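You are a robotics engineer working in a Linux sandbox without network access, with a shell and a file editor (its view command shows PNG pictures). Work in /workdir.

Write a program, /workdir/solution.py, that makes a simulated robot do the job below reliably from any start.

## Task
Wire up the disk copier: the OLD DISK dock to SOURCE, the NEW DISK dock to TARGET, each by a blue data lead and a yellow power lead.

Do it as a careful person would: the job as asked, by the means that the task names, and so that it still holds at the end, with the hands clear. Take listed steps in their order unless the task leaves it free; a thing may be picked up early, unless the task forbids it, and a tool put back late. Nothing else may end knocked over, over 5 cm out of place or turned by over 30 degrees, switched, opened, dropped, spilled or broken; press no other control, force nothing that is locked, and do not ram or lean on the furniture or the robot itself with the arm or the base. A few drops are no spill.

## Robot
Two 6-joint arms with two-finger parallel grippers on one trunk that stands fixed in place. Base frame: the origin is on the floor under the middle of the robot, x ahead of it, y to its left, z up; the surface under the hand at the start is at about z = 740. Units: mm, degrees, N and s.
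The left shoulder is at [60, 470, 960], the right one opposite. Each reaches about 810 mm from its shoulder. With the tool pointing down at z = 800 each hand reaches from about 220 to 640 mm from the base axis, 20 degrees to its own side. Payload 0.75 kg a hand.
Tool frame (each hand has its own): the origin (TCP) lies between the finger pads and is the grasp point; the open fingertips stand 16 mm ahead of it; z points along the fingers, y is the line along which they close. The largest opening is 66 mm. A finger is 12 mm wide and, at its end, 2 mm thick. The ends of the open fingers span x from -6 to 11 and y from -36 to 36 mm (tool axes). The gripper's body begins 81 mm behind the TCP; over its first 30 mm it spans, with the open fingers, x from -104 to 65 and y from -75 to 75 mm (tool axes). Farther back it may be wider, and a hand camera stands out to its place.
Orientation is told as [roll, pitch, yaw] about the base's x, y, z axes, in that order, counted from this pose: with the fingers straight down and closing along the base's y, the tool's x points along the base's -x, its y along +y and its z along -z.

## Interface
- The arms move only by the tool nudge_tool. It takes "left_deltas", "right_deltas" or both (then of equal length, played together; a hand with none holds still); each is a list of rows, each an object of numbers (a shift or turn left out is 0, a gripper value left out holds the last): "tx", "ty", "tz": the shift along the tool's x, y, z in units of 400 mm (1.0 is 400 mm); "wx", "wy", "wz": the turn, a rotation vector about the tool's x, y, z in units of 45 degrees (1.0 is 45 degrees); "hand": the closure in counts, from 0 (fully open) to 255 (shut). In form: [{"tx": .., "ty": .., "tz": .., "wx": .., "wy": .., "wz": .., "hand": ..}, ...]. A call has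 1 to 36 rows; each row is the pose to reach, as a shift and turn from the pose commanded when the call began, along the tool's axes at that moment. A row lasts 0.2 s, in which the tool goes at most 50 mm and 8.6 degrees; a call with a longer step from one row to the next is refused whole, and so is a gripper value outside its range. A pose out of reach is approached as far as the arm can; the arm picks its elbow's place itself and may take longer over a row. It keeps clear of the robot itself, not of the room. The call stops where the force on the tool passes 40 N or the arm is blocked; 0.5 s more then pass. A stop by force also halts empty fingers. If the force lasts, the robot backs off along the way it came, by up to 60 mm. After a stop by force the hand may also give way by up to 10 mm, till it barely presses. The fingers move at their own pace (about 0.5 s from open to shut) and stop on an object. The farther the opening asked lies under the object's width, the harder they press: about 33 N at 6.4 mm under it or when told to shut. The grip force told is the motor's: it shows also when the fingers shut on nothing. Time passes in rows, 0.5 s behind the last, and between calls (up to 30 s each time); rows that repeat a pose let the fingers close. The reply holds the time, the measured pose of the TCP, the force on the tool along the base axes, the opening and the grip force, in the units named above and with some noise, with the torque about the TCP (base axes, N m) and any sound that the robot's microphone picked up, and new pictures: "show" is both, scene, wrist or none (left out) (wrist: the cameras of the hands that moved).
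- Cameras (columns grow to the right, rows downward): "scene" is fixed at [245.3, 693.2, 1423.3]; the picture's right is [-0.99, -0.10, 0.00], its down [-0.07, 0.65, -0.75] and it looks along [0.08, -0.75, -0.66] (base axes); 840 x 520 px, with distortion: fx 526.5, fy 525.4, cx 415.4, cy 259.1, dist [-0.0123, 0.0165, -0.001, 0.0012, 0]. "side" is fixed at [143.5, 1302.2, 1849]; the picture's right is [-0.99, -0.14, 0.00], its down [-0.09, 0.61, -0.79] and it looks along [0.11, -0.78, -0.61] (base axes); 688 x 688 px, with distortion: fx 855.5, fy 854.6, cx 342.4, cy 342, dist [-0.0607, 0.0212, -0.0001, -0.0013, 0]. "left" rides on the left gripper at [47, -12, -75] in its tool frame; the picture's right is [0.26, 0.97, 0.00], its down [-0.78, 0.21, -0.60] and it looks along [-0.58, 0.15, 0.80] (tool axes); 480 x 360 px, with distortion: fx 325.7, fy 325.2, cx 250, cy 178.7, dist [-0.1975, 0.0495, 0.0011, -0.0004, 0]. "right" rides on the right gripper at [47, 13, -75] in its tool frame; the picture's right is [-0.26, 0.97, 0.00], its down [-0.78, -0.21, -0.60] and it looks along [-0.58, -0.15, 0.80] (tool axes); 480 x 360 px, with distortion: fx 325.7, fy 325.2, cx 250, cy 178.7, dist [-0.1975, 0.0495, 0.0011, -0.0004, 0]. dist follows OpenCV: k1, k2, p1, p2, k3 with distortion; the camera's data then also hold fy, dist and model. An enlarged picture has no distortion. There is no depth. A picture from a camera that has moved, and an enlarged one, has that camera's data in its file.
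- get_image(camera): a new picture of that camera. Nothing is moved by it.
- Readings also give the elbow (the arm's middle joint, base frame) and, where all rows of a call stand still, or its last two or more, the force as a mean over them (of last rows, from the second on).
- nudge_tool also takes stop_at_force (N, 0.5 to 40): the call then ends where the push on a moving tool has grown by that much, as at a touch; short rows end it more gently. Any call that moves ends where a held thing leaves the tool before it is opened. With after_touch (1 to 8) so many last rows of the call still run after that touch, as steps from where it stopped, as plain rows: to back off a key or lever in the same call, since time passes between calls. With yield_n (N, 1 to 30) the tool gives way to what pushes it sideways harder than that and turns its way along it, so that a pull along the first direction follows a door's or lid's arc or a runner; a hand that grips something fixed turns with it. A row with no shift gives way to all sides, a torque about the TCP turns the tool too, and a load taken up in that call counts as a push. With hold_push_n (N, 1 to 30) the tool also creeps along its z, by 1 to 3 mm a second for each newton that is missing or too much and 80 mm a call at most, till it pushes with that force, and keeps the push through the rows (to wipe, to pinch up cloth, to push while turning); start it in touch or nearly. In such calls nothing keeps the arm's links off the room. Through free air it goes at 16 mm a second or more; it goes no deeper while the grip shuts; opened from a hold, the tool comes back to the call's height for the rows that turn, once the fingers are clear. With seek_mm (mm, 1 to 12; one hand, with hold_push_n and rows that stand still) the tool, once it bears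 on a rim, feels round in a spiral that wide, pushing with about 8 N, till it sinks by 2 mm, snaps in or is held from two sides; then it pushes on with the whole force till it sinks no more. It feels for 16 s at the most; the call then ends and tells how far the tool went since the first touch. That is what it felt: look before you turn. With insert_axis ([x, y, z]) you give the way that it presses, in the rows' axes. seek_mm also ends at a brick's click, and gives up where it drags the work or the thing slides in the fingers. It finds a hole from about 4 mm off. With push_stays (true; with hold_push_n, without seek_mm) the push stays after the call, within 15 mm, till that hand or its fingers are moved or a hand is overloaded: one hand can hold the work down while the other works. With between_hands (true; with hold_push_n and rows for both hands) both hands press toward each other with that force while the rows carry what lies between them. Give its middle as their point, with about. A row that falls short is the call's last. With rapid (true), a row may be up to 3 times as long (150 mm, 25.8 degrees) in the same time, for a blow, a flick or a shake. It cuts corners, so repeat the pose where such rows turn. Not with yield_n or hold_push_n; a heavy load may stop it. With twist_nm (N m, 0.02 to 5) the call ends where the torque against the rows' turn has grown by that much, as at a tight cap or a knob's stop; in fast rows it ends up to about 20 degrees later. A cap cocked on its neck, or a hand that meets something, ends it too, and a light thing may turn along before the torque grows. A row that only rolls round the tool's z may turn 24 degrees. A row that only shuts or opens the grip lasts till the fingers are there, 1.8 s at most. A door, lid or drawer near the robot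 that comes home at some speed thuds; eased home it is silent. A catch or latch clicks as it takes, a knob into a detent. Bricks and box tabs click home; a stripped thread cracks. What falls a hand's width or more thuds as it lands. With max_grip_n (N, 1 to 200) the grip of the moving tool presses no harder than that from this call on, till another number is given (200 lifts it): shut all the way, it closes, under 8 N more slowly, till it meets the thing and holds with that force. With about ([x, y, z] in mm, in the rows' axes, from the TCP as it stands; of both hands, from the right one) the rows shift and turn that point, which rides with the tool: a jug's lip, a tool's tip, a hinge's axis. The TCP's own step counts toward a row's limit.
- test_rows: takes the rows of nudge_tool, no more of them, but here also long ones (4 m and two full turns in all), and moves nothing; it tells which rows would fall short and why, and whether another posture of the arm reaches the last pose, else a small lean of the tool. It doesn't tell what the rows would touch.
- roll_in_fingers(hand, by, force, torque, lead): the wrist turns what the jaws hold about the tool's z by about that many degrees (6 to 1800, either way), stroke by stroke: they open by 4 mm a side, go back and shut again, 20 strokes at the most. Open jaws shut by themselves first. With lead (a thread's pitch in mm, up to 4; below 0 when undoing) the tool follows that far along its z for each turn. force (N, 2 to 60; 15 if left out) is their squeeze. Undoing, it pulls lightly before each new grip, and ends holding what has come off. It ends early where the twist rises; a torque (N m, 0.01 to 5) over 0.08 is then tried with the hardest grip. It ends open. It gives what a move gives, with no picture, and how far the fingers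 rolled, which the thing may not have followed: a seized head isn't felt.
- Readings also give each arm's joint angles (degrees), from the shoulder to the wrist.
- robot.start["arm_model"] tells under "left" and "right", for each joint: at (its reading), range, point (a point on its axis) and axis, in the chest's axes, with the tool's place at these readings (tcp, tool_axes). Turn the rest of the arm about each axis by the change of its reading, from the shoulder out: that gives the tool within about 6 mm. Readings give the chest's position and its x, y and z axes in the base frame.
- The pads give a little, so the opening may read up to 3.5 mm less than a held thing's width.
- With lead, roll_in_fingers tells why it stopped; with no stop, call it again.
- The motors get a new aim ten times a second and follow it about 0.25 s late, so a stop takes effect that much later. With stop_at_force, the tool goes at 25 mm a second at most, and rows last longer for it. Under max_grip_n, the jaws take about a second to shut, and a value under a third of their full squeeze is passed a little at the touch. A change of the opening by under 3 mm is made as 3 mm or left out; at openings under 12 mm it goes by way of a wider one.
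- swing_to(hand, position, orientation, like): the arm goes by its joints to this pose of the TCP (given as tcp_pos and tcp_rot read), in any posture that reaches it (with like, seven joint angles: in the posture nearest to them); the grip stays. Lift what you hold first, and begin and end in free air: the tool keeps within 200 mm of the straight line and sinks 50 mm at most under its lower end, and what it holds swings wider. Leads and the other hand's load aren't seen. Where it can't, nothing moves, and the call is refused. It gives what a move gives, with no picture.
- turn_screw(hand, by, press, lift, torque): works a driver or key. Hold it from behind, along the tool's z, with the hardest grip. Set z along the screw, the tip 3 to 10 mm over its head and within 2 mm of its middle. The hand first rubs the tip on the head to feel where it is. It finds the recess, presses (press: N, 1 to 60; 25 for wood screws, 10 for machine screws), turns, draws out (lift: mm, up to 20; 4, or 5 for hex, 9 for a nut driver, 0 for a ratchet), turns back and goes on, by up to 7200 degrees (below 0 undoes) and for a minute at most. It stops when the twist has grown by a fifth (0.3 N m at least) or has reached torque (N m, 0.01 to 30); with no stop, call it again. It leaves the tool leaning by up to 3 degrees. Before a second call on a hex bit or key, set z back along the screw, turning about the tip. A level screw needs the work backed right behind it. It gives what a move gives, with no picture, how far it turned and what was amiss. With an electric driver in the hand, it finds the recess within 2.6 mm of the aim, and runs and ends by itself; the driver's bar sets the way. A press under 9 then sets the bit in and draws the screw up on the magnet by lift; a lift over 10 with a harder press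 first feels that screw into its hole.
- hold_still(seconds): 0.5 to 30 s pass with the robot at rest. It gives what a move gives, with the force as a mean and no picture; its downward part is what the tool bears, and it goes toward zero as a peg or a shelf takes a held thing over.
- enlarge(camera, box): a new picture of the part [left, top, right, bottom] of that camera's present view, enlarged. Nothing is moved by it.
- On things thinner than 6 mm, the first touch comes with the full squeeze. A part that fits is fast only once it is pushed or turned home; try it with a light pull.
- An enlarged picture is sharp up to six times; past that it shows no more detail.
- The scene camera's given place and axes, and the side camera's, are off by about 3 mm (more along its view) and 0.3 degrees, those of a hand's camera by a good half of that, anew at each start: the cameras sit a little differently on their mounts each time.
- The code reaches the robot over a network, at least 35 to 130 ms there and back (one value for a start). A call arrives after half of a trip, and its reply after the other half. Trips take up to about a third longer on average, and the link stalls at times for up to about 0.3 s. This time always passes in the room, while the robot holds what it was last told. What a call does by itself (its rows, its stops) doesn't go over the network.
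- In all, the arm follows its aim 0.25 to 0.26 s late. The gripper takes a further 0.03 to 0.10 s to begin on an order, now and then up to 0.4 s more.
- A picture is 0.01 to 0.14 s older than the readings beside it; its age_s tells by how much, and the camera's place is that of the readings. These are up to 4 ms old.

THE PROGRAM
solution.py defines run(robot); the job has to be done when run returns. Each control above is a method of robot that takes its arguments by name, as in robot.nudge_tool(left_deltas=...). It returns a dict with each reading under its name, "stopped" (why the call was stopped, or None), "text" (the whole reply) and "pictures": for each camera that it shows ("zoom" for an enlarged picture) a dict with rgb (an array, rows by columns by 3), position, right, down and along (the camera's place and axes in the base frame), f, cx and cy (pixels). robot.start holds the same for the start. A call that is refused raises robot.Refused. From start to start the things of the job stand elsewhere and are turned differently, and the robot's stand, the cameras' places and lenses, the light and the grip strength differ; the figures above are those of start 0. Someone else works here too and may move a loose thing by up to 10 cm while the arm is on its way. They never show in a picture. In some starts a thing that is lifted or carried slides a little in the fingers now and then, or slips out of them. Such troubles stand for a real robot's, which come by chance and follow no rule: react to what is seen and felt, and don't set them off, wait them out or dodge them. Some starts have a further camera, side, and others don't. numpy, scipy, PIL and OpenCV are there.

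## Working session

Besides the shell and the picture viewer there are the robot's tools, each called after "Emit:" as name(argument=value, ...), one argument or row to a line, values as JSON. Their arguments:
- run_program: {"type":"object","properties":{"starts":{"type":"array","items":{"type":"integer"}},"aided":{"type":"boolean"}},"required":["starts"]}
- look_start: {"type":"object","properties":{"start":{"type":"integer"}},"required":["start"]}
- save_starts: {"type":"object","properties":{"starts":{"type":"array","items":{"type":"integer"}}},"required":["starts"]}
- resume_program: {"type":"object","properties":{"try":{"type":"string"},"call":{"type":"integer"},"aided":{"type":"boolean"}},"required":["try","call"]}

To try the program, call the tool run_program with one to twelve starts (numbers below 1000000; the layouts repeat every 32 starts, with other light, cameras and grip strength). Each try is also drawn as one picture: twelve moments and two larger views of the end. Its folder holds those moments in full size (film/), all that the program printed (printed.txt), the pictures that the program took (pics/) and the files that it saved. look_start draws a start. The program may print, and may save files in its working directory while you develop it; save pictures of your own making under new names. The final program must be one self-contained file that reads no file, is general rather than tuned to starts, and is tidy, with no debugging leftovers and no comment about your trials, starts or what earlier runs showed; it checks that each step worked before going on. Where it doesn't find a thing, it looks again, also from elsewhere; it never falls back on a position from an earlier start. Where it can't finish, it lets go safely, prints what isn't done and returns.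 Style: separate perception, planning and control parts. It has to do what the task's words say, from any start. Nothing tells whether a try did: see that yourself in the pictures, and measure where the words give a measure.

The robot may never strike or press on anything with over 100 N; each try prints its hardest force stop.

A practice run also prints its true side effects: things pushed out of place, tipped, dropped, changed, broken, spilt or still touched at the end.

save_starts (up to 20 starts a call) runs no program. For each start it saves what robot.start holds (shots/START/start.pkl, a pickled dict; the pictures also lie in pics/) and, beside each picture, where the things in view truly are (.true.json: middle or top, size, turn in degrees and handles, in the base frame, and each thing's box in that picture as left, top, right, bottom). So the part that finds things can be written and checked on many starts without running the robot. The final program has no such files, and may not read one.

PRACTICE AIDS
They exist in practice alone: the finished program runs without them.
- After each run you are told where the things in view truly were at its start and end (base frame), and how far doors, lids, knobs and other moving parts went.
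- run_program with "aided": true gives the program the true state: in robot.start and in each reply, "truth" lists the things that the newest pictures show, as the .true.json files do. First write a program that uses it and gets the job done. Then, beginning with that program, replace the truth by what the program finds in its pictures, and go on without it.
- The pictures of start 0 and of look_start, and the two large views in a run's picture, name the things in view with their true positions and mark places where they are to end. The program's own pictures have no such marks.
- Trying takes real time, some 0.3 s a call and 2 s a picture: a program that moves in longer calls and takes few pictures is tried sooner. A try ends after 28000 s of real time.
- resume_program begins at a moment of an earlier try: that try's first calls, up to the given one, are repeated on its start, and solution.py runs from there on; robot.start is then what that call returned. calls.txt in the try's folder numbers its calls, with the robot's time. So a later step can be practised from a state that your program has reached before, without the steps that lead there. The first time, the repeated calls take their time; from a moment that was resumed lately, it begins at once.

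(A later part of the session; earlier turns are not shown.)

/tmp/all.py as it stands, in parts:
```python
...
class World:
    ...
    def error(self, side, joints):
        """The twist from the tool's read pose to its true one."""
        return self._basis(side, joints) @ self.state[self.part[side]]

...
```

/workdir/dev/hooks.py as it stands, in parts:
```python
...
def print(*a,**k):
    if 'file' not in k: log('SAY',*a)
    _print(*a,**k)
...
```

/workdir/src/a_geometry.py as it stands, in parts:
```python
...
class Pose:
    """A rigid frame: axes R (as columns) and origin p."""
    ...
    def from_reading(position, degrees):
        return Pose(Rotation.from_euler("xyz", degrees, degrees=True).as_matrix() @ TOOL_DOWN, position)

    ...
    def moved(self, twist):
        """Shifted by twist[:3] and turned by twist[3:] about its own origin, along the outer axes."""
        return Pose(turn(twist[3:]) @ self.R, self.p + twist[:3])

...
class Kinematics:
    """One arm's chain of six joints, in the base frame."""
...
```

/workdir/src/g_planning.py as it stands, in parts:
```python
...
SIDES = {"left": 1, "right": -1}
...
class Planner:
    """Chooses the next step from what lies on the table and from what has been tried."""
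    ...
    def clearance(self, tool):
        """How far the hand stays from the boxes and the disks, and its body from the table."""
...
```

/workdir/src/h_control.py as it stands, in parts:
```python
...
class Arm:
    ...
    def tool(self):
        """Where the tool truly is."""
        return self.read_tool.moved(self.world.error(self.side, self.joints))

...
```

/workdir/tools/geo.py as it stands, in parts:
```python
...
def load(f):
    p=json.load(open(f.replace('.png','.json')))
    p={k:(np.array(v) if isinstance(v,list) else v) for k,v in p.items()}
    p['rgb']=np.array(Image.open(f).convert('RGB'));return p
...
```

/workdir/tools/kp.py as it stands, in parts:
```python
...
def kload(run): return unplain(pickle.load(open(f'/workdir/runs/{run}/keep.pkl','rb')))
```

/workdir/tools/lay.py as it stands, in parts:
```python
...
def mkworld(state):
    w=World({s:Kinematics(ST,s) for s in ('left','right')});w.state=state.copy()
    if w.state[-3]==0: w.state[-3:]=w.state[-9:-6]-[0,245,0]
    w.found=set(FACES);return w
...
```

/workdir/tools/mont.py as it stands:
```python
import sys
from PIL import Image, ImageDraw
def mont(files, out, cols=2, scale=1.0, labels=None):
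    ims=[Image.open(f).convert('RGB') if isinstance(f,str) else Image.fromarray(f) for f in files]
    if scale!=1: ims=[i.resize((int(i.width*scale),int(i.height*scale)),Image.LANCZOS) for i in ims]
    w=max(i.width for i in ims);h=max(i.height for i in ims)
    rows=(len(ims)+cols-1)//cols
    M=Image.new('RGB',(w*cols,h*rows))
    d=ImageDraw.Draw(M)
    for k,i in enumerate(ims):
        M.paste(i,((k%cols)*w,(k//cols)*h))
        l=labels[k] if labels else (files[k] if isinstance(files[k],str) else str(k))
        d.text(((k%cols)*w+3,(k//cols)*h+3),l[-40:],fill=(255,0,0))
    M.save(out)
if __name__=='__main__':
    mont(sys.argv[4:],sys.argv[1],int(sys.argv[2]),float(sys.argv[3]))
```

```bash
cd /workdir && cat src/i_skills.py src/d_world.py; cat tools/replan2.py; ls runs | tail -30
```

```text
# ======================================================================================
# Control: handling one plug
# ======================================================================================

class Handler:
    """Takes one plug with one hand and plugs it in or lays it down, checking each stage."""

    RUN_UP = 16.0
    # Where to aim, across and up from the socket's middle, at each new touch.
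    AIMS = [(0, 0), (0, 0), (0, 1.1), (0, -1.1), (1.1, 0), (-1.1, 0),
            (1.3, 1.6), (-1.3, 1.6), (1.3, -1.6), (-1.3, -1.6)]
    # The rising push (N), and how deep the nose has to be after each (mm) if it has found the hole.
    PUSHES = [(4, 1.3), (9, 2.0), (14, 2.8), (18, 3.2), (22, 3.5), (26, 3.5), (30, 3.5), (33, 3.5)]
    BOTTOMING_FORCE, MOST_PULL = 20, 25
    ENTERED_DEPTH = 4.5
    # A plug is home within the first gap (mm), and has yet to snap in if it stands out by more than the second.
    HOME_GAP, SNAP_GAP = 1.3, 1.8

    def __init__(self, arm, kind):
        self.arm, self.world, self.planner = arm, arm.world, arm.planner
        self.kind, self.shape = kind, PLUGS[kind]
        # The plug's pose in the tool's axes: as it was taken, and as it was last seen.
        self.first_hold = self.hold = None
        self.carrying = False

    @property
    def holding(self):
        diagonal = np.hypot(self.shape.width, self.shape.height)
        return self.hold is not None and self.shape.height - 3.5 < self.arm.opening < diagonal

    @property
    def tip(self):
        """The held plug's tip in the tool's axes."""
        return self.hold @ Pose(p=self.shape.tip)

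    def _shot_of(self, pose, radius):
        """An enlarged shot of a plug."""
        self.arm.settle()
        return self.world.shot(self.arm.zoom(self.arm.tool.inverse()(pose(-4 * EX)), radius))

    def examine(self, step, eye):
        """Measures a loose plug's pose from near by; tells whether it lies as the step supposes."""
        plug, tool = step.plug, step.grasp.tool
        self.arm.travel(backed(tool, ENTRY_DISTANCE), opening=36)
        self.arm.move(backed(tool, 45), pace=25)
        shot = self._shot_of(plug.pose, 30)
        pose = locate_loose_plug(shot, plug)
        if pose is None:
            shots = [self._shot_of(plug.pose, 42)]
            self.arm.move(self.planner.other_viewpoint(self.arm.side, backed(tool, 45)), opening=FULL_OPENING)
            pose = search_loose_plug(shots + [self._shot_of(plug.pose, 42)], plug, eye)
            self.arm.move(backed(tool, ENTRY_DISTANCE), opening=36)
        if pose is None:
            raise Setback("the plug isn't where it was")
        was_on_edge, plug.pose = plug.on_edge, pose
        change = tool.twist_to(grip_frame(plug) @ step.grasp.hold.inverse())
        if np.linalg.norm(change[:3]) < 10 and np.linalg.norm(change[3:]) < 14 * DEG and plug.on_edge == was_on_edge:
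            return True
        self.arm.move(backed(tool, ENTRY_DISTANCE))
        return False

    def _shut_at(self, tool, opening):
        """Brings the open fingers to a pose, by a way that is rehearsed just short of it, and shuts them."""
        run_up = -tool.R[:, 2] * self.RUN_UP
        trim = self.arm.rehearse(backed(tool, self.RUN_UP), run_up, 1.0 + (opening - self.shape.width) / 15, 4, opening)
        self.arm.approach(tool.moved(trim), run_up)
        shortfall = tool.p - self.arm.tool.p
        if np.linalg.norm(shortfall) > 5.5:
            raise Setback("something is in the fingers' way")
        if shortfall @ tool.R[:, 2] > 1.5:
            self.arm.rest()
        self.arm.grip(0)

    def _close_on(self, frame, middle, hold, opening):
        """Shuts the fingers on a plug that has its middle here, coming to it as to one with this frame."""
        self._shut_at(frame @ hold.inverse(), opening)
        self.first_hold = self.hold = pinched(self.arm.tool.inverse() @ Pose(frame.R, middle))
        if not self.holding:
            raise Setback("the fingers didn't shut on the plug")

    def _sits_square(self):
        return -3.5 < self.arm.opening - self.shape.width < -0.4

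    def _square_up(self):
        """Rocks a plug that is caught by its corners, under a light grip, so that it settles between the pads."""
        plug = self.arm.tool @ self.hold
        self.arm.grip(0, max_grip_n=3)
        try:
            self.arm.move(*(plug @ Pose(turn(EX * angle * DEG)) @ self.hold.inverse() for angle in (9, -9, 6, -6, 0)))
        finally:
            self.arm.grip(0, max_grip_n=200)

    def pick_up(self, step, lift):
        plug = step.plug
        self._close_on(grip_frame(plug), plug.pose.p, step.grasp.hold, step.grasp.opening)
        if step.spot is None and not self._sits_square():
            self._square_up()
        self.carrying = True
        self.arm.move(self.arm.tool.shifted(lift), pace=20, stop_at_force=self.MOST_PULL)
        if not self.holding:
            raise Setback("the plug has slipped out")

    def drag(self, step):
        """Pinches a plug's cord and draws the plug along the table to the step's spot."""
        grasp = step.grasp
        self.arm.travel(backed(grasp.tool, ENTRY_DISTANCE), opening=grasp.opening)
        self._shut_at(grasp.tool, grasp.opening)
        if not 0.5 < self.arm.opening < 3 * self.shape.cord_radius:
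            raise Setback("the fingers didn't shut on the cord")
        way = [tool.shifted(DRAG_HEIGHT * EZ) for tool in (grasp.tool, step.spot @ grasp.hold.inverse())]
        self.arm.move(*way, stop_at_force=self.MOST_PULL)
        self._release()
        self.arm.move(backed(self.arm.tool, ENTRY_DISTANCE), pace=25)

    def pull_out(self, step):
        """Draws a plug out of the socket that it is in."""
        label = step.plug.socket
        gap = self.gap(label)
        if gap is None:
            raise Setback("the plug isn't in its socket")
        pose = self.world.seat(label, self.kind) @ Pose(p=-gap * EX)
        self._close_on(pose, pose.p, step.grasp.hold, step.grasp.opening)
        self._withdraw(label)
        self.carrying = True

    def _release(self):
        self.hold, self.carrying = None, False
        self.arm.grip(min(max(self.arm.opening, self.shape.width) + 12, FULL_OPENING))

    def lay_down(self, spot):
        tool = spot.shifted(EZ) @ self.hold.inverse()
        if self.arm.tool.p[2] < TABLE_Z + 75 and self.arm.tool.p[0] > self.world.front - 50:
            self.arm.move(self.arm.tool.shifted(-20 * EX), pace=15)
        self.arm.travel(backed(tool, ENTRY_DISTANCE), pace=25)
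        self.arm.move(backed(tool, 20), pace=20)
        self.arm.move(tool.moved(-backed(tool, 20).twist_to(self.arm.tool)), pace=8)
        self._release()
        self.arm.move(backed(self.arm.tool, ENTRY_DISTANCE), pace=25)

    def _measure_hold(self):
        if not self.holding:
            raise Setback("the plug has slipped out")
        view = self.arm.zoom(self.hold(-3 * EX), 20)
        hold = locate_held_plug(view, self.kind, self.first_hold)
        if hold is None or not self._sits_square():
            raise Setback("the plug sits askew in the fingers")
        if is_overlaid(view, self.kind, hold):
            raise Setback("another cord has come along with the plug")
        self.hold = hold

    def _find_socket(self, label):
        """Corrects a socket's place by a new picture of the face that it is in."""
        name = face_with(label)
        self.arm.settle()
        if name not in self.world.observe(self.arm.look()):
            self.world.doubted.add(name)
            raise Setback(f"the {name} isn't where it was")

    def _sight(self, label):
        """Finds the socket and the held plug anew; returns the tool's pose with the plug's tip at the mouth."""
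        self._find_socket(label)
        self._measure_hold()
        if self.planner.socket_cost(self.arm.side, label, self.kind, self.hold) == np.inf:
            raise Setback("held like this, the plug can't go in")
        return self.world.socket(label, self.kind) @ self.tip.inverse()

    def _depth(self, label):
        """Where the held plug's tip is, in the axes of a socket's mouth."""
        return (self.world.socket(label, self.kind).inverse() @ self.arm.tool)(self.tip.p)

    def _push_home(self, label, tool, pushes):
        """Pushes ever harder along the socket till the plug snaps in and bottoms out; false if it hasn't entered."""
        inward = self.world.socket(label, self.kind).R[:, 0]

        def push(force):
            self.arm.push(tool.shifted(inward * max(self._depth(label)[0], 3)), inward * force, self.tip.p)
            return self._depth(label)[0]

        for force, least_depth in pushes:
            depth = push(force)
            if self.arm.heard("snap") or depth > self.shape.nose_length + 1.5:
                push(self.BOTTOMING_FORCE)
                return True
            if depth < least_depth or not self.holding:
                return False
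        return depth > self.ENTERED_DEPTH

    def _withdraw(self, label):
        """Draws the held plug straight out of a socket."""
        outward = -self.world.socket(label, self.kind).R[:, 0]
        self.arm.rest()
        for force in (6, 12, 17, 21, 25, 28, 31):
            if self._depth(label)[0] > 2.5 and self.holding:
                self.arm.push(self.arm.tool, outward * force, self.tip.p)
        self.arm.rest()
        if self._depth(label)[0] > 2.5:
            self.carrying = False
            raise Setback("the plug is stuck in the socket")

    def plug_in(self, label):
        socket = self.world.socket(label, self.kind)
        inward, run_up = socket.R[:, 0], -socket.R[:, 0] * self.RUN_UP
        self._measure_hold()
        self.arm.travel((socket @ self.tip.inverse()).shifted(38 * EZ - 50 * inward), pace=25)
        self._measure_hold()
        self.arm.move((socket @ self.tip.inverse()).shifted(-26 * inward), pace=15)
        trim = self.arm.rehearse(self._sight(label).shifted(-7 * inward), run_up, 0.8, 5)
        for aim in self.AIMS:
            tool = self._sight(label).shifted(socket.R[:, 1:] @ aim)
            self.arm.approach(tool.shifted(3 * inward).moved(trim), run_up)
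            miss = socket.R[:, 1:] @ (self._depth(label)[1:] - aim)
            if self._push_home(label, tool.moved(trim), self.PUSHES):
                return self._leave_in_socket()
            self._withdraw(label)
            trim[:3] -= 0.7 * miss
            self.arm.approach(tool.shifted(-7 * inward).moved(trim), run_up)
        raise Setback("the plug doesn't find the socket")

    def _leave_in_socket(self):
        self.arm.rest()
        self._release()
        self.arm.move(backed(self.arm.tool, 45), pace=15)

    def gap(self, label):
        """Looks from near by how far a plug stands out of its socket; None if it isn't in it."""
        hold = self.planner.socket_hold(self.arm.side, label, self.kind)
        self.arm.travel(backed(self.world.seat(label, self.kind) @ hold.inverse(), 45), opening=FULL_OPENING)
        self._find_socket(label)
        seat = self.world.seat(label, self.kind)
        return gap_to_seat(self._shot_of(seat, 24), self.kind, seat)

    def make_sure(self, label):
        """Pushes a plug home again if it stands out; tells whether it is home now."""
        for attempt in range(4):
            gap = self.gap(label)
            home = gap is not None and gap < self.HOME_GAP + 0.3 * attempt
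            if home or gap is None or attempt == 3:
                return home
            pose = self.world.seat(label, self.kind) @ Pose(p=-gap * EX)
            hold = self.planner.socket_hold(self.arm.side, label, self.kind)
            self._close_on(pose, pose.p, hold, self.shape.width + 14)
            self._push_home(label, self.world.socket(label, self.kind) @ self.tip.inverse(),
                            [(force, -5) for force, _ in self.PUSHES[2:] if gap > self.SNAP_GAP or force < 25])
            self._leave_in_socket()

    def perform(self, step, layout):
        """Carries out a step; tells whether it has brought the plug home."""
        if step.grasp.by_cord:
            self.drag(step)
            return False
        if step.plug.socket:
            self.pull_out(step)
        else:
            self.pick_up(step, self.planner.lift_for(step, layout))
        if step.spot is not None:
            self.lay_down(step.spot)
            return False
        self.plug_in(step.label)
        return self.make_sure(step.label)

    def recover(self, step=None, layout=None):
        """After a setback: lays a plug that is carried on a clear spot, and draws the hand clear."""
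        self.arm.rest()
        with suppress(Setback):
            if self.carrying and self.holding:
                spot = self.planner.spot_for(step, layout, self.arm.tool, self.hold)
                self.lay_down(spot or grip_frame(step.plug))
        self.arm.rest()
        self._release()
        with suppress(Setback):
            self.arm.move(backed(self.arm.tool, max(0.0, TABLE_Z + 110 - self.arm.tool.p[2])), pace=20)


# ======================================================================================
# Perception: where the hands and the boxes truly are
# ======================================================================================

class World:
    """A Kalman filter over the errors of both arms' readings and the boxes' places, fed by the printed faces.

    An arm's error is the sum of fixed offsets (of its joints, its tool and its stand) and of a local
    part that is forgotten as the arm moves on.
    """

    ARM_SPREAD = np.r_[[1.5 * DEG] * 6, [2.5] * 3, [1.0 * DEG] * 3, 1, 1, 2, [0.2 * DEG] * 3,
                       [0.3] * 3, [0.12 * DEG] * 3]
    BOX_SPREAD = np.array([80, 80, 3 * DEG])
    LOCAL_RANGE = 0.6
    MIDDLE = np.array([450.0, 0.0, 790.0])

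    def __init__(self, kinematics):
        self.kinematics = kinematics
        size = len(self.ARM_SPREAD)
        self.part = {side: np.arange(size) + i * size for i, side in enumerate(kinematics)}
        self.part.update({name: np.arange(3) + 2 * size + 3 * i for i, name in enumerate(FACES)})
        self.state = np.zeros(2 * size + 3 * len(FACES))
        self.covariance = np.diag(np.r_[self.ARM_SPREAD, self.ARM_SPREAD, np.tile(self.BOX_SPREAD, len(FACES))] ** 2)
        self.last_joints = {side: model.zero for side, model in kinematics.items()}
        self.found, self.doubted = set(), set(FACES)

    def _kept(self, side, joints):
        """How much of the local error found at the last picture still holds at these joint angles."""
        change = (joints - self.last_joints[side]) * [1.5, 1.5, 1.5, 0.4, 1, 0.4]
        return np.exp(-0.5 * np.sum(change ** 2) / self.LOCAL_RANGE ** 2)

    def _basis(self, side, joints):
        tool, jacobian = self.kinematics[side].forward(joints)
        return np.hstack([jacobian, np.kron(np.eye(2), tool.R), carried_twist(self.MIDDLE, tool.p),
                          np.eye(6) * self._kept(side, joints)])

    def error(self, side, joints):
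        """The twist from the tool's read pose to its true one."""
        return self._basis(side, joints) @ self.state[self.part[side]]

    def tool(self, view):
        return view.read_tool.moved(self.error(view.side, view.joints))

    def camera(self, view):
        return self.tool(view) @ view.mount

    def shot(self, view):
        return view, self.camera(view)

    def face(self, name):
        x, y, yaw = self.state[self.part[name]]
        return Pose(turn(EZ * yaw) @ FACE_AXES, [x, y, TABLE_Z])

    @property
    def front(self):
        """How far ahead the nearest face stands."""
        return min(self.face(name).p[0] for name in self.found)

    def socket(self, label, kind):
        """The mouth of a socket, with x pointing into it and z up."""
        name = face_with(label)
        return self.face(name) @ Pose(FACE_AXES.T, [FACES[name].sockets[label, kind], SOCKET_HEIGHT, 0])

    def seat(self, label, kind):
        """The pose of a plug that is home in a socket."""
        return self.socket(label, kind) @ PLUGS[kind].seat

    def forget_doubted(self):
        """Drops what is known of the boxes that weren't seen where they should be, so that they are sought anew."""
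        for name in self.doubted:
            part = self.part[name]
            self.covariance[part, :] = self.covariance[:, part] = 0
            self.covariance[part, part] = self.BOX_SPREAD ** 2
            self.found.discard(name)

    def _advance(self, view):
        kept, local = self._kept(view.side, view.joints), self.part[view.side][-6:]
        self.state[local] *= kept
        self.covariance[local, :] *= kept
        self.covariance[:, local] *= kept
        self.covariance[local, local] += (1.01 - kept ** 2) * self.ARM_SPREAD[-6:] ** 2
        self.last_joints[view.side] = view.joints

    def _predict(self, view, name):
        """A face's pose in the camera's axes, and how a change of the state would twist it."""
        camera, face = self.camera(view), self.face(name)
        slope = np.zeros((6, len(self.state)))
        slope[:, self.part[view.side]] = -carried_twist(self.tool(view).p, face.p) @ self._basis(view.side, view.joints)
        slope[[0, 1, 5], self.part[name]] = 1
        return camera.inverse() @ face, np.kron(np.eye(2), camera.R.T) @ slope

    def _absorb(self, view, name, fix):
        prior = self.state.copy()
        for _ in range(3):
            pose, slope = self._predict(view, name)
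            across = self.covariance @ slope.T
            gain = across @ np.linalg.inv(fix.information @ slope @ across + np.eye(6))
            miss = pose.twist_to(fix.pose) + slope @ (self.state - prior)
            self.state = prior + gain @ (fix.information @ miss + fix.pull)
        covariance = self.covariance - gain @ fix.information @ across.T
        self.covariance = (covariance + covariance.T) / 2

    def _search(self, view, name):
        loose = np.diag(np.r_[[30.0] * 3, [6 * DEG] * 3] ** 2)
        fixes = [track_face(view, FACES[name], guess, loose, (7, 4, 2))
                 for guess in search_face(view, self.camera(view), FACES[name])]
        return max(filter(None, fixes), key=lambda fix: fix.tiles, default=None)

    def discover(self, view, names):
        """Looks for the best matching of these faces (the two docks differ by their labels); returns its name."""
        self._advance(view)
        fixes = [(name, self._search(view, name)) for name in names]
        fixes = [(name, fix) for name, fix in fixes if fix is not None and fix.tiles >= 30]
        if not fixes:
            return None
        name, fix = max(fixes, key=lambda item: item[1].tiles)
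        face = self.camera(view) @ fix.pose
        if abs(face.p[2] - TABLE_Z) > 45 or face.R[2, 1] < np.cos(14 * DEG):
            return None
        if name not in self.found:
            self.state[self.part[name][:2]] = face.p[:2]
            self.found.add(name)
            self.doubted.discard(name)
        self._absorb(view, name, fix)
        return name

    def observe(self, view):
        """Corrects the estimate by every known face in the picture; returns the tiles found on each."""
        self._advance(view)
        tiles = {}
        for name in sorted(self.found, key=lambda name: np.linalg.norm(self.face(name).p - self.tool(view).p)):
            pose, slope = self._predict(view, name)
            covariance = 2 * slope @ self.covariance @ slope.T + np.diag([1e-2] * 3 + [1e-7] * 3)
            if pose.p @ pose.R[:, 2] > -0.3 * np.linalg.norm(pose.p):
                continue
            spread = np.sqrt(np.trace(covariance[:3, :3])) * view.K[0, 0] / np.linalg.norm(pose.p)
            reach = int(np.clip(1.5 * spread + 2, 3, 14))
            fix = track_face(view, FACES[name], pose, covariance, (reach, 3, 2) if reach > 5 else (reach, 2))
            if fix is not None:
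                self._absorb(view, name, fix)
                tiles[name] = fix.tiles
        return tiles


import sys,time,re;sys.path[:0]=['/workdir/tools']
from lay import *
def st(r): return r and '%.1f %s%s>%s%s%s g%.1f'%(r.cost,r.plug.kind[0],r.plug.pose.p[:2].round().astype(int).tolist(),r.label[0],' @%s'%r.spot.p[:2].round().astype(int).tolist() if r.spot else '',' CORD' if r.grasp.by_cord else ' HIGH' if abs(r.grasp.hold.p[2]-(16+4.8-PLUGS[r.plug.kind].height/2))<.01 else '',r.grasp.cost)
for a in sys.argv[1:]:
    run,_,sel=a.partition(':');M=[k for k in kload(run) if k['tag']=='map']
    blocks=re.split(r'\n\d+ MAP ',open(f'runs/{run}/log.txt').read())[1:]
    for i in ([int(x) for x in sel.split(',')] if sel else range(len(M))):
        b=blocks[i];old=re.search(r"STEP \(([\d.]+), '(\w)\w+', array\(\[ *(\d+)\., +(-?\d+)\.,.*?'(?:left|right)', '(\w)[\w ]+', (None|\(array)(.*)",b)
        if not old or (not sel and float(old[1])<1.0): continue
        m=M[i];w=mkworld(m['state']);L=Layout(TableMap(list(zip(m['views'],m['cams']))),w)
        for c,(k,x,y) in zip(L.crossings(),re.findall(r'lower (\w+) \[ *(\d+)\. +(-?\d+)\.',b)): L.overlaps.append(sorted(c.plugs,key=lambda p:-min(np.hypot(*(q.pose.p[:2]-[int(x),int(y)])) for q in (p,p.partner))))
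        t=time.time();r=Planner(w).next_step(L,LINKS[m['views'][0].side=='right'])
        same=r and r.plug.kind[0]==old[2] and abs(r.plug.pose.p[1]-int(old[4]))<8 and (r.spot is None)==(old[6]=='None') and r.grasp.by_cord==('CORD' in old[7]) and 'HIGH' not in st(r)
        if sel or not same: print(run[4:],i,'old',old[1],old[2],old[3],old[4],old[5],'' if old[6]=='None' else 'CORD' if 'CORD' in old[7] else 'move','| new',st(r),'%.0fs'%(time.time()-t),flush=True)
028_start8202
028_start9227
029_start100030
029_start110015
029_start120004
029_start129997
029_start20018
029_start30003
029_start40020
029_start50005
029_start60022
029_start70007
029_start80024
029_start90011
030_start110015
030_start120004
030_start30003
030_start60022
030_start80024
030_start90011
031_start90011
032_start30003
033_start30003
034_start80024
035_start110015
035_start120004
035_start30003
035_start60022
035_start80024
035_start90011
```

```bash
cd /workdir && cat tools/kp.py tools/lay.py | head -60; python3 - <<'E'
import pickle
C=pickle.load(open('runs/035_start80024/calls.pkl','rb'))
print(type(C),len(C)); print(C[0].keys() if isinstance(C[0],dict) else C[0])
E
sed -n '30,37p;104,110p;370,385p' runs/035_start80024/calls.txt | cut -c1-260
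```

```text
import sys,pickle,glob,warnings;sys.path[:0]=['/workdir/tools'];warnings.simplefilter('ignore')
from mont import mont
exec(''.join(open(f).read() for f in sorted(glob.glob('/workdir/src/*.py'))))
np.set_printoptions(precision=2,suppress=True,linewidth=200)
def tw(t): return np.r_[t[:3],t[3:]/DEG]
def unplain(x):
    if isinstance(x,tuple) and len(x) and isinstance(x[0],str) and x[0]=='Pose': return Pose(x[1],x[2])
    if isinstance(x,tuple) and len(x) and isinstance(x[0],str) and x[0]=='View':
        d=unplain(x[1]);K=d['K']
        return View(dict(rgb=d['rgb'],f=K[0,0],fy=K[1,1],cx=K[0,2],cy=K[1,2],dist=d['dist']),d['side'],d['joints'],d['read_tool'],d['mount'])
    if isinstance(x,dict): return {k:unplain(v) for k,v in x.items()}
    if isinstance(x,list): return [unplain(v) for v in x]
    return x
def kload(run): return unplain(pickle.load(open(f'/workdir/runs/{run}/keep.pkl','rb')))
import sys;sys.path[:0]=['/workdir/tools']
from kp import *
ST=pickle.load(open('/workdir/shots/0/start.pkl','rb'))
def mkworld(state):
    w=World({s:Kinematics(ST,s) for s in ('left','right')});w.state=state.copy()
    if w.state[-3]==0: w.state[-3:]=w.state[-9:-6]-[0,245,0]
    w.found=set(FACES);return w
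def drawlay(L):
    T=L.table;im=T.rgb.astype(np.uint8).copy();px=lambda P:np.round(T.cell(P)[...,::-1]*8).astype(np.int32)
    for i,(p,c) in enumerate(L.cords.items()): cv2.polylines(im,[px(c)],False,((255,0,0),(0,255,0),(255,0,255),(0,0,0))[i%4],1,cv2.LINE_AA,3)
    for p in L.plugs:
        w=PLUGS[p.kind].width/2;cv2.polylines(im,[px(p.pose([(-15,-w,0),(15,-w,0),(24,0,0),(15,w,0),(-15,w,0)]))],True,(255,255,255) if p.socket else (255,0,0),1,cv2.LINE_AA,3)
    return im[::-1,::-1].copy()
<class 'list'> 544
('start', {}, {'stopped': None, 'text': 'clock: 0.0\nleft_tcp_pos: [295.1, 196.0, 1100.1]\nleft_tcp_rot: [0.9, 0.7, -0.2]\nleft_ft_force: [0.3, -0.4, 0.2]\nleft_moment: [-0.03, 0.02, 0.01]\nleft_grip_width: 66.0\nleft_gripper_force: 0.0\nleft_joint angles: [49.4, 1.6, 0.0, 80.4, 0.0, 99.2, 49.2]\nleft_elbow: [103.8, 418.1, 1258.1]\nright_tcp_pos: [270.1, -103.0, 1059.3]\nright_tcp_rot: [-1.0, 0.6, 0.4]\nright_ft_force: [0.0, 0.2, 0.1]\nright_moment: [0.01, 0.01, -0.03]\nright_grip_width: 66.0\nright_gripper_force: 0.1\nright_joint angles: [60.2, 13.5, 0.0, 72.4, 0.1, 95.3, 59.8]\nright_elbow: [124.1, -358.9, 1238.1]\nchest position: [0.0, -0.1, 960.0]\nchest axes: [[1.0, -0.0002, 0.0], [0.0002, 1.0, 0.0], [0.0, 0.0, 1.0]]', 'clock': 0.0, 'left_tcp_pos': [295.1, 196.0, 1100.1], 'left_tcp_rot': [0.9, 0.7, -0.2], 'left_ft_force': [0.3, -0.4, 0.2], 'left_moment': [-0.03, 0.02, 0.01], 'left_grip_width': 66.0, 'left_gripper_force': 0.0, 'left_joint angles': [49.4, 1.6, 0.0, 80.4, 0.0, 99.2, 49.2], 'left_elbow': [103.8, 418.1, 1258.1], 'right_tcp_pos': [270.1, -103.0, 1059.3], 'right_tcp_rot': [-1.0, 0.6, 0.4], 'right_ft_force': [0.0, 0.2, 0.1], 'right_moment': [0.01, 0.01, -0.03], 'right_grip_width': 66.0, 'right_gripper_force': 0.1, 'right_joint angles': [60.2, 13.5, 0.0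, 72.4, 0.1, 95.3, 59.8], 'right_elbow': [124.1, -358.9, 1238.1], 'chest position': [0.0, -0.1, 960.0], 'chest axes': [[1.0, -0.0002, 0.0], [0.0002, 1.0, 0.0], [0.0, 0.0, 1.0]], 'arm_model': {'left': {'at': [49.37, 1.59, 0.0, 80.42, 0.02, 99.16, 49.18], 'range': [[-175.0, 175.0], [-104.0, 70.0], [0.0, 0.0], [2.0, 178.0], [-175.0, 175.0], [-105.0, 126.0], [-175.0, 175.0]], 'point': [[60.0, 470.0, -48.0], [60.0, 470.0, 0.0], [60.0, 470.0, 0.0], [104.2, 418.5, 298.2], [233.2, 268.2, 326.0], [297.7, 193.0, 339.9], [296.3, 194.6, 235.2]], 'axis': [[0.0, 0.0, -1.0], [0.7589, 0.6512, 0.0], [0.0, 0.0, 0.0], [0.7589, 0.6512, 0.0], [-0.6449, 0.7515, -0.139], [0.7589, 0.6512, -0.0003], [0.0135, -0.0153, 0.9998]], 'slides': [False, False, False, False, False, False, False], 'tcp': [295.0, 196.1, 140.2], 'tool_axes': [[-0.9999, 0.0025, 0.0127], [0.0027, 0.9999, 0.0153], [-0.0127, 0.0153, -0.9998]]}, 'right': {'at': [60.2, 13.52, 0.0, 72.41, 0.08, 95.31, 59.77], 'range': [[-175.0, 175.0], [-104.0, 70.0], [0.0, 0.0], [2.0, 178.0], [-175.0, 175.0], [-105.0, 126.0], [-175.0, 175.0]], 'point': [[60.0, -470.0, -48.1], [60.0, -470.0, 0.0], [60.0, -470.0, 0.0], [123.6, -358.9, 277.8], [222.8, -185.8, 291.9], [272.4, -99.2, 299.0], [271.1, -101.1, 194.3]], 'axis': [[0.0, 0.0, 1.0], [-0.8678, 0.497, 0.0], [0.0, 0.0, 0.0], [-0.8678, 0.497, 0.0], [0.4957, 0.8656, 0.0709], [-0.8678, 0.4969, 0.0014], [-0.012, -0.0182, -0.9998]], 'slides': [False, False, False, False, False, False, False], 'tcp': [270.0, -102.8, 99.3], 'tool_axes': [[-0.9999, -0.0067, 0.0113], [-0.0069, 0.9998, -0.0181], [-0.0112, -0.0182, -0.9998]]}}})
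30 42.3 s get_image
31 44.4 s nudge_tool
32 45.7 s hold_still
33 45.9 s get_image
34 49.6 s nudge_tool
35 50.9 s hold_still
36 51.0 s get_image
37 53.3 s nudge_tool
104 159.3 s nudge_tool
105 164.4 s nudge_tool
106 168.0 s nudge_tool
107 169.1 s nudge_tool
108 170.2 s nudge_tool
109 174.2 s nudge_tool
110 175.9 s nudge_tool
370 575.8 s nudge_tool
371 576.8 s nudge_tool
372 578.0 s nudge_tool
373 583.3 s nudge_tool
374 584.5 s nudge_tool
375 585.3 s nudge_tool
376 586.3 s nudge_tool
377 587.3 s nudge_tool
378 588.5 s nudge_tool
379 589.4 s nudge_tool
380 590.3 s nudge_tool
381 591.3 s nudge_tool
382 592.4 s nudge_tool
383 593.2 s nudge_tool
384 596.2 s nudge_tool
385 596.3 s get_image
```

View /workdir/start0/pics/000_side.png

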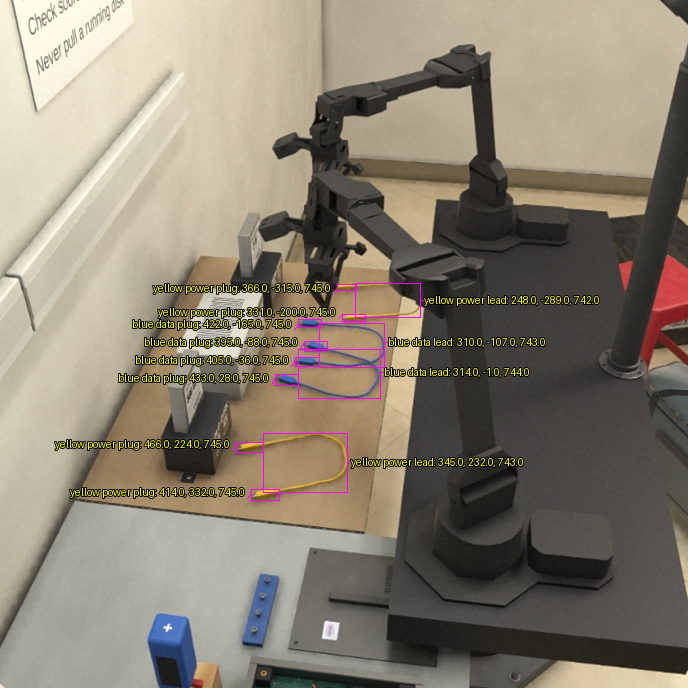

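```bash
cd /workdir && cat start0/pics/000_side.json; python3 - <<'E'
import sys;sys.path[:0]=['/workdir/tools']
from kp import *
import json
c=json.load(open('start0/pics/000_side.json'))
K=np.array([[c['f'],0,c['cx']],[0,c.get('fy',c['f']),c['cy']],[0,0,1]]);D=np.array(c['dist'])
A=np.array([c['right'],c['down'],c['along']]).T;P=np.array(c['position'])
def ray(u,v):
    n=cv2.undistortPoints(np.array([[[u,v]]],float),K,D)[0,0];return A@np.r_[n,1]
for z in (833,):
  for uv in ((387,610),(437,200),(608,212),(410,560),(410,400)):
    r=ray(*uv);print(uv,P+r*(z-P[2])/r[2])
r=ray(387,640);r0=ray(387,610);p0=P+r0*(833-P[2])/r0[2];print('bottom',P+r*(p0[1]-P[1])/r[1])
C=pickle.load(open('runs/035_start80024/calls.pkl','rb'))
for i in list(range(31,38))+list(range(104,111))+list(range(371,385)):
    n,a,r=C[i];s='left' if i<200 else 'right'
    if s+'_tcp_pos' in r: print(i,n,r[s+'_tcp_pos'],r[s+'_tcp_rot'],r[s+'_joint angles'],r['stopped'],[l[:150] for l in r['text'].splitlines() if 'reach' in l or 'leant' in l or 'body' in l][:2])
E
```

```text
{"position": [143.5, 1302.2, 1849.0], "right": [-0.99, -0.1411, 0.0], "down": [-0.0864, 0.6059, -0.7909], "along": [0.1116, -0.7829, -0.612], "f": 855.5, "cx": 342.4, "cy": 342.0, "fy": 854.6, "dist": [-0.0607, 0.0212, -0.0001, -0.0013, 0], "model": "radial", "age_s": 0.088}(387, 610) [181.55 595.69 833.  ]
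(437, 200) [ 177.73 -600.78  833.  ]
(608, 212) [-239.71 -602.41  833.  ]
(410, 560) [156.95 505.47 833.  ]
(410, 400) [185.35 153.15 833.  ]
bottom [179.07 595.69 760.22]
31 nudge_tool [345.0, 40.4, 843.1] [-1.5, -10.8, 18.9] [60.4, 37.3, 0.0, 77.0, -11.6, 62.7, 84.2] None []
32 hold_still [344.8, 40.1, 843.2] [-1.4, -10.7, 18.9] [60.4, 37.3, 0.0, 76.9, -11.5, 62.8, 84.2] None []
34 nudge_tool [358.8, 440.4, 807.6] [2.1, -24.2, -12.6] [5.0, 3.7, 0.0, 148.6, 17.0, 3.6, -23.9] None ["left hand out of reach, approached as far as the arm can: row 12 (row 12: the arm can't take that pose from this posture; short by 32.0 mm and 3.0 deg"]
35 hold_still [358.7, 440.4, 807.5] [2.1, -24.2, -12.6] [5.0, 3.7, 0.0, 148.7, 17.3, 3.5, -24.3] None []
37 nudge_tool [358.8, 250.6, 845.3] [-1.8, -10.8, 21.6] [40.9, 12.3, 0.0, 119.2, -12.8, 42.6, 71.4] None []
104 nudge_tool [451.5, 382.1, 758.8] [4.4, -34.9, -141.4] [0.6, 45.1, 0.0, 88.8, 26.0, 73.6, -153.1] None []
105 nudge_tool [494.1, 417.0, 840.9] [5.4, -35.9, -142.3] [-3.6, 43.1, 0.0, 73.9, 23.8, 91.0, -149.9] None []
106 nudge_tool [399.9, 252.7, 843.0] [4.5, -34.8, 176.5] [24.7, 39.8, 0.0, 79.3, 16.1, 92.3, -161.4] None []
107 nudge_tool [400.4, 251.1, 841.1] [4.9, -33.9, 176.7] [24.7, 39.5, 0.0, 80.0, 16.4, 90.9, -161.3] stopped in row 3 (left hand): the arm was blocked (hand on something outside); the commanded pose is now the measured one ['the left wrist leant on something, up to 31 N']
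108 nudge_tool [399.9, 251.5, 841.6] [4.8, -34.2, 176.7] [24.7, 39.5, 0.0, 80.0, 16.4, 91.2, -161.3] None []
109 nudge_tool [492.4, 422.4, 838.2] [4.1, -35.1, -141.6] [-3.9, 42.9, 0.0, 74.5, 22.6, 90.4, -149.7] None []
110 nudge_tool [454.9, 390.2, 774.4] [3.6, -35.7, -141.5] [-0.3, 44.2, 0.0, 86.9, 24.8, 77.4, -152.3] None []
371 nudge_tool [298.9, -185.0, 758.4] [0.2, -16.0, -50.1] [58.1, 30.3, 0.0, 112.4, -22.0, 44.3, 124.9] None []
372 nudge_tool [299.0, -184.8, 758.5] [0.3, -16.0, -50.1] [58.2, 30.3, 0.0, 112.4, -22.0, 44.3, 124.9] None []
373 nudge_tool [227.2, -125.9, 770.7] [0.8, -16.3, -50.6] [71.4, 31.2, 0.0, 106.8, -18.2, 51.5, 134.4] None []
374 nudge_tool [229.9, -125.1, 771.5] [0.9, -16.0, -51.3] [71.0, 31.3, 0.0, 106.5, -17.9, 51.6, 134.5] None []
375 nudge_tool [229.9, -125.3, 771.6] [0.8, -16.1, -51.3] [71.0, 31.3, 0.0, 106.5, -18.0, 51.7, 134.5] stopped in row 1 (right hand): the arm was blocked (hand on the robot's body); the commanded pose is now the measured one ["right hand out of reach, approached as far as the arm can: row 1 (row 1: the arm would meet the robot's body; short by 17.0 mm and 0.0 degrees)", "stopped in row 1 (right hand): the arm was blocked (hand on the robot's body); the commanded pose is now the measured one"]
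376 nudge_tool [230.1, -124.9, 771.5] [1.0, -16.0, -51.3] [71.0, 31.3, 0.0, 106.5, -18.0, 51.5, 134.5] None []
377 nudge_tool [230.1, -124.9, 771.6] [1.0, -16.0, -51.3] [71.0, 31.3, 0.0, 106.5, -18.0, 51.5, 134.5] None []
378 nudge_tool [234.6, -124.1, 772.0] [1.5, -15.7, -52.1] [70.4, 31.2, 0.0, 106.3, -18.1, 51.2, 134.6] None []
379 nudge_tool [234.5, -124.4, 772.1] [1.4, -15.8, -52.1] [70.4, 31.2, 0.0, 106.3, -18.1, 51.2, 134.6] None ["right hand out of reach, approached as far as the arm can: row 1 (row 1: the arm would meet the robot's body; short by 15.0 mm and 0.0 degrees)"]
380 nudge_tool [234.9, -124.8, 771.2] [1.5, -15.8, -51.9] [70.4, 31.3, 0.0, 106.4, -18.2, 51.0, 134.6] stopped in row 1 (right hand): the arm was blocked (hand on the robot's body); the commanded pose is now the measured one ["stopped in row 1 (right hand): the arm was blocked (hand on the robot's body); the commanded pose is now the measured one"]
381 nudge_tool [234.9, -125.0, 771.3] [1.4, -15.8, -51.9] [70.4, 31.3, 0.0, 106.4, -18.2, 51.1, 134.6] None []
382 nudge_tool [234.9, -124.8, 771.3] [1.5, -15.8, -52.0] [70.3, 31.3, 0.0, 106.4, -18.2, 51.1, 134.6] None []
383 nudge_tool [234.9, -124.8, 771.3] [1.5, -15.8, -52.0] [70.3, 31.3, 0.0, 106.4, -18.2, 51.0, 134.6] None ["right hand out of reach, approached as far as the arm can: row 1 (row 1: the arm would meet the robot's body; short by 35.0 mm and 1.0 degrees)"]
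384 nudge_tool [363.3, -215.0, 933.1] [-26.1, 17.8, -9.7] [41.7, 32.0, 0.0, 73.3, -3.5, 105.8, 47.2] None []
```

```bash
cd /workdir && cat > tools/clr.py <<'E'
import sys;sys.path[:0]=['/workdir/tools']
from lay import *
def slab(P,tool): 
    x,y,z=tool(P.hand).T;return np.maximum(x-180,z-833).min()
for run in sys.argv[1:]:
    try: M=[k for k in kload(run) if k['tag']=='map'];C=pickle.load(open(f'runs/{run}/calls.pkl','rb'))
    except Exception as e: continue
    w=mkworld(M[-1]['state']);w.kinematics={s:Kinematics(C[0][2],s) for s in SIDES};P=Planner(w);out=[];lo=[1e9,1e9]
    for i,(n,a,r) in enumerate(C):
        if n!='nudge_tool': continue
        s='left' if 'left_deltas' in a else 'right'
        rt=Pose.from_reading(r[s+'_tcp_pos'],r[s+'_tcp_rot']);q=np.radians(r[s+'_joint angles'])[w.kinematics[s].used]
        t=rt.moved(w.error(s,q));b=slab(P,rt);c=P.clearance(t);lo=[min(lo[0],b),min(lo[1],c)]
        flag='B' if "robot's body" in r['text'] else 'L' if 'leant' in r['text'] else 'R' if 'out of reach' in r['text'] else ''
        if b<12 or flag or c<-3: out.append('%d%s:%s slab%.0f box%.0f'%(i,s[0],flag,b,c))
    print(run,'front %.0f'%w.front,'min slab %.0f box %.0f'%tuple(lo),out[:14],flush=True)
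E
python3 tools/clr.py $(ls runs | grep -E '^(035|030|028|027)')
```

```text
027_start100 front 506 min slab 40 box 4 []
027_start45 front 511 min slab 61 box 3 []
027_start57 front 452 min slab 32 box 2 []
027_start64 front 506 min slab 12 box 3 []
027_start71 front 510 min slab 39 box 3 []
027_start76 front 505 min slab 46 box 4 []
027_start79 front 506 min slab 45 box 4 []
027_start90 front 507 min slab 64 box 2 []
027_start92 front 504 min slab 29 box 3 []
027_start93 front 508 min slab 64 box 3 []
028_start1025 front 507 min slab 61 box 3 []
028_start10254 front 510 min slab 53 box 4 []
028_start11280 front 508 min slab 39 box 3 []
028_start12305 front 508 min slab 72 box 2 []
028_start2050 front 459 min slab 37 box 4 []
028_start3075 front 515 min slab 67 box 4 []
028_start4101 front 506 min slab 64 box 4 []
028_start5126 front 503 min slab 58 box 2 []
028_start6152 front 455 min slab 12 box 3 []
028_start7177 front 508 min slab 28 box 4 []
028_start8202 front 504 min slab 60 box 3 []
028_start9227 front 506 min slab 50 box 4 []
030_start110015 front 501 min slab 26 box -2 []
030_start120004 front 507 min slab 41 box -8 ['627l:R slab141 box67', '888r: slab189 box-7', '889r: slab200 box-8', '890r: slab200 box-8', '892r: slab174 box-3', '893r: slab174 box-3', '894r: slab182 box-3']
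030_start30003 front 500 min slab 37 box 4 []
030_start60022 front 507 min slab 42 box 3 ['266l:R slab63 box114', '294l:R slab183 box143']
030_start80024 front 454 min slab -18 box 3 ['148r: slab8 box77', '199r: slab-14 box73', '200r: slab-14 box73', '201r:B slab-14 box73', '202r:B slab-18 box69']
030_start90011 front 516 min slab 19 box -3 []
035_start110015 front 500 min slab 26 box -0 []
035_start120004 front 507 min slab 56 box 1 []
035_start30003 front 500 min slab 38 box 1 ['451r:R slab177 box45']
035_start60022 front 508 min slab 39 box 3 []
035_start80024 front 453 min slab -15 box -7 ['34l:R slab79 box84', '41l:R slab164 box135', '106l: slab188 box-7', '107l:L slab187 box-6', '108l: slab187 box-6', '319r: slab10 box79', '373r: slab-15 box72', '374r: slab-14 box73', '375r:B slab-14 box73', '376r: slab-14 box73', '377r: slab-14 box73', '378r: slab-14 box74', '379r:B slab-14 box74', '380r:B slab-14 box73']
035_start90011 front 515 min slab 44 box 1 []
```

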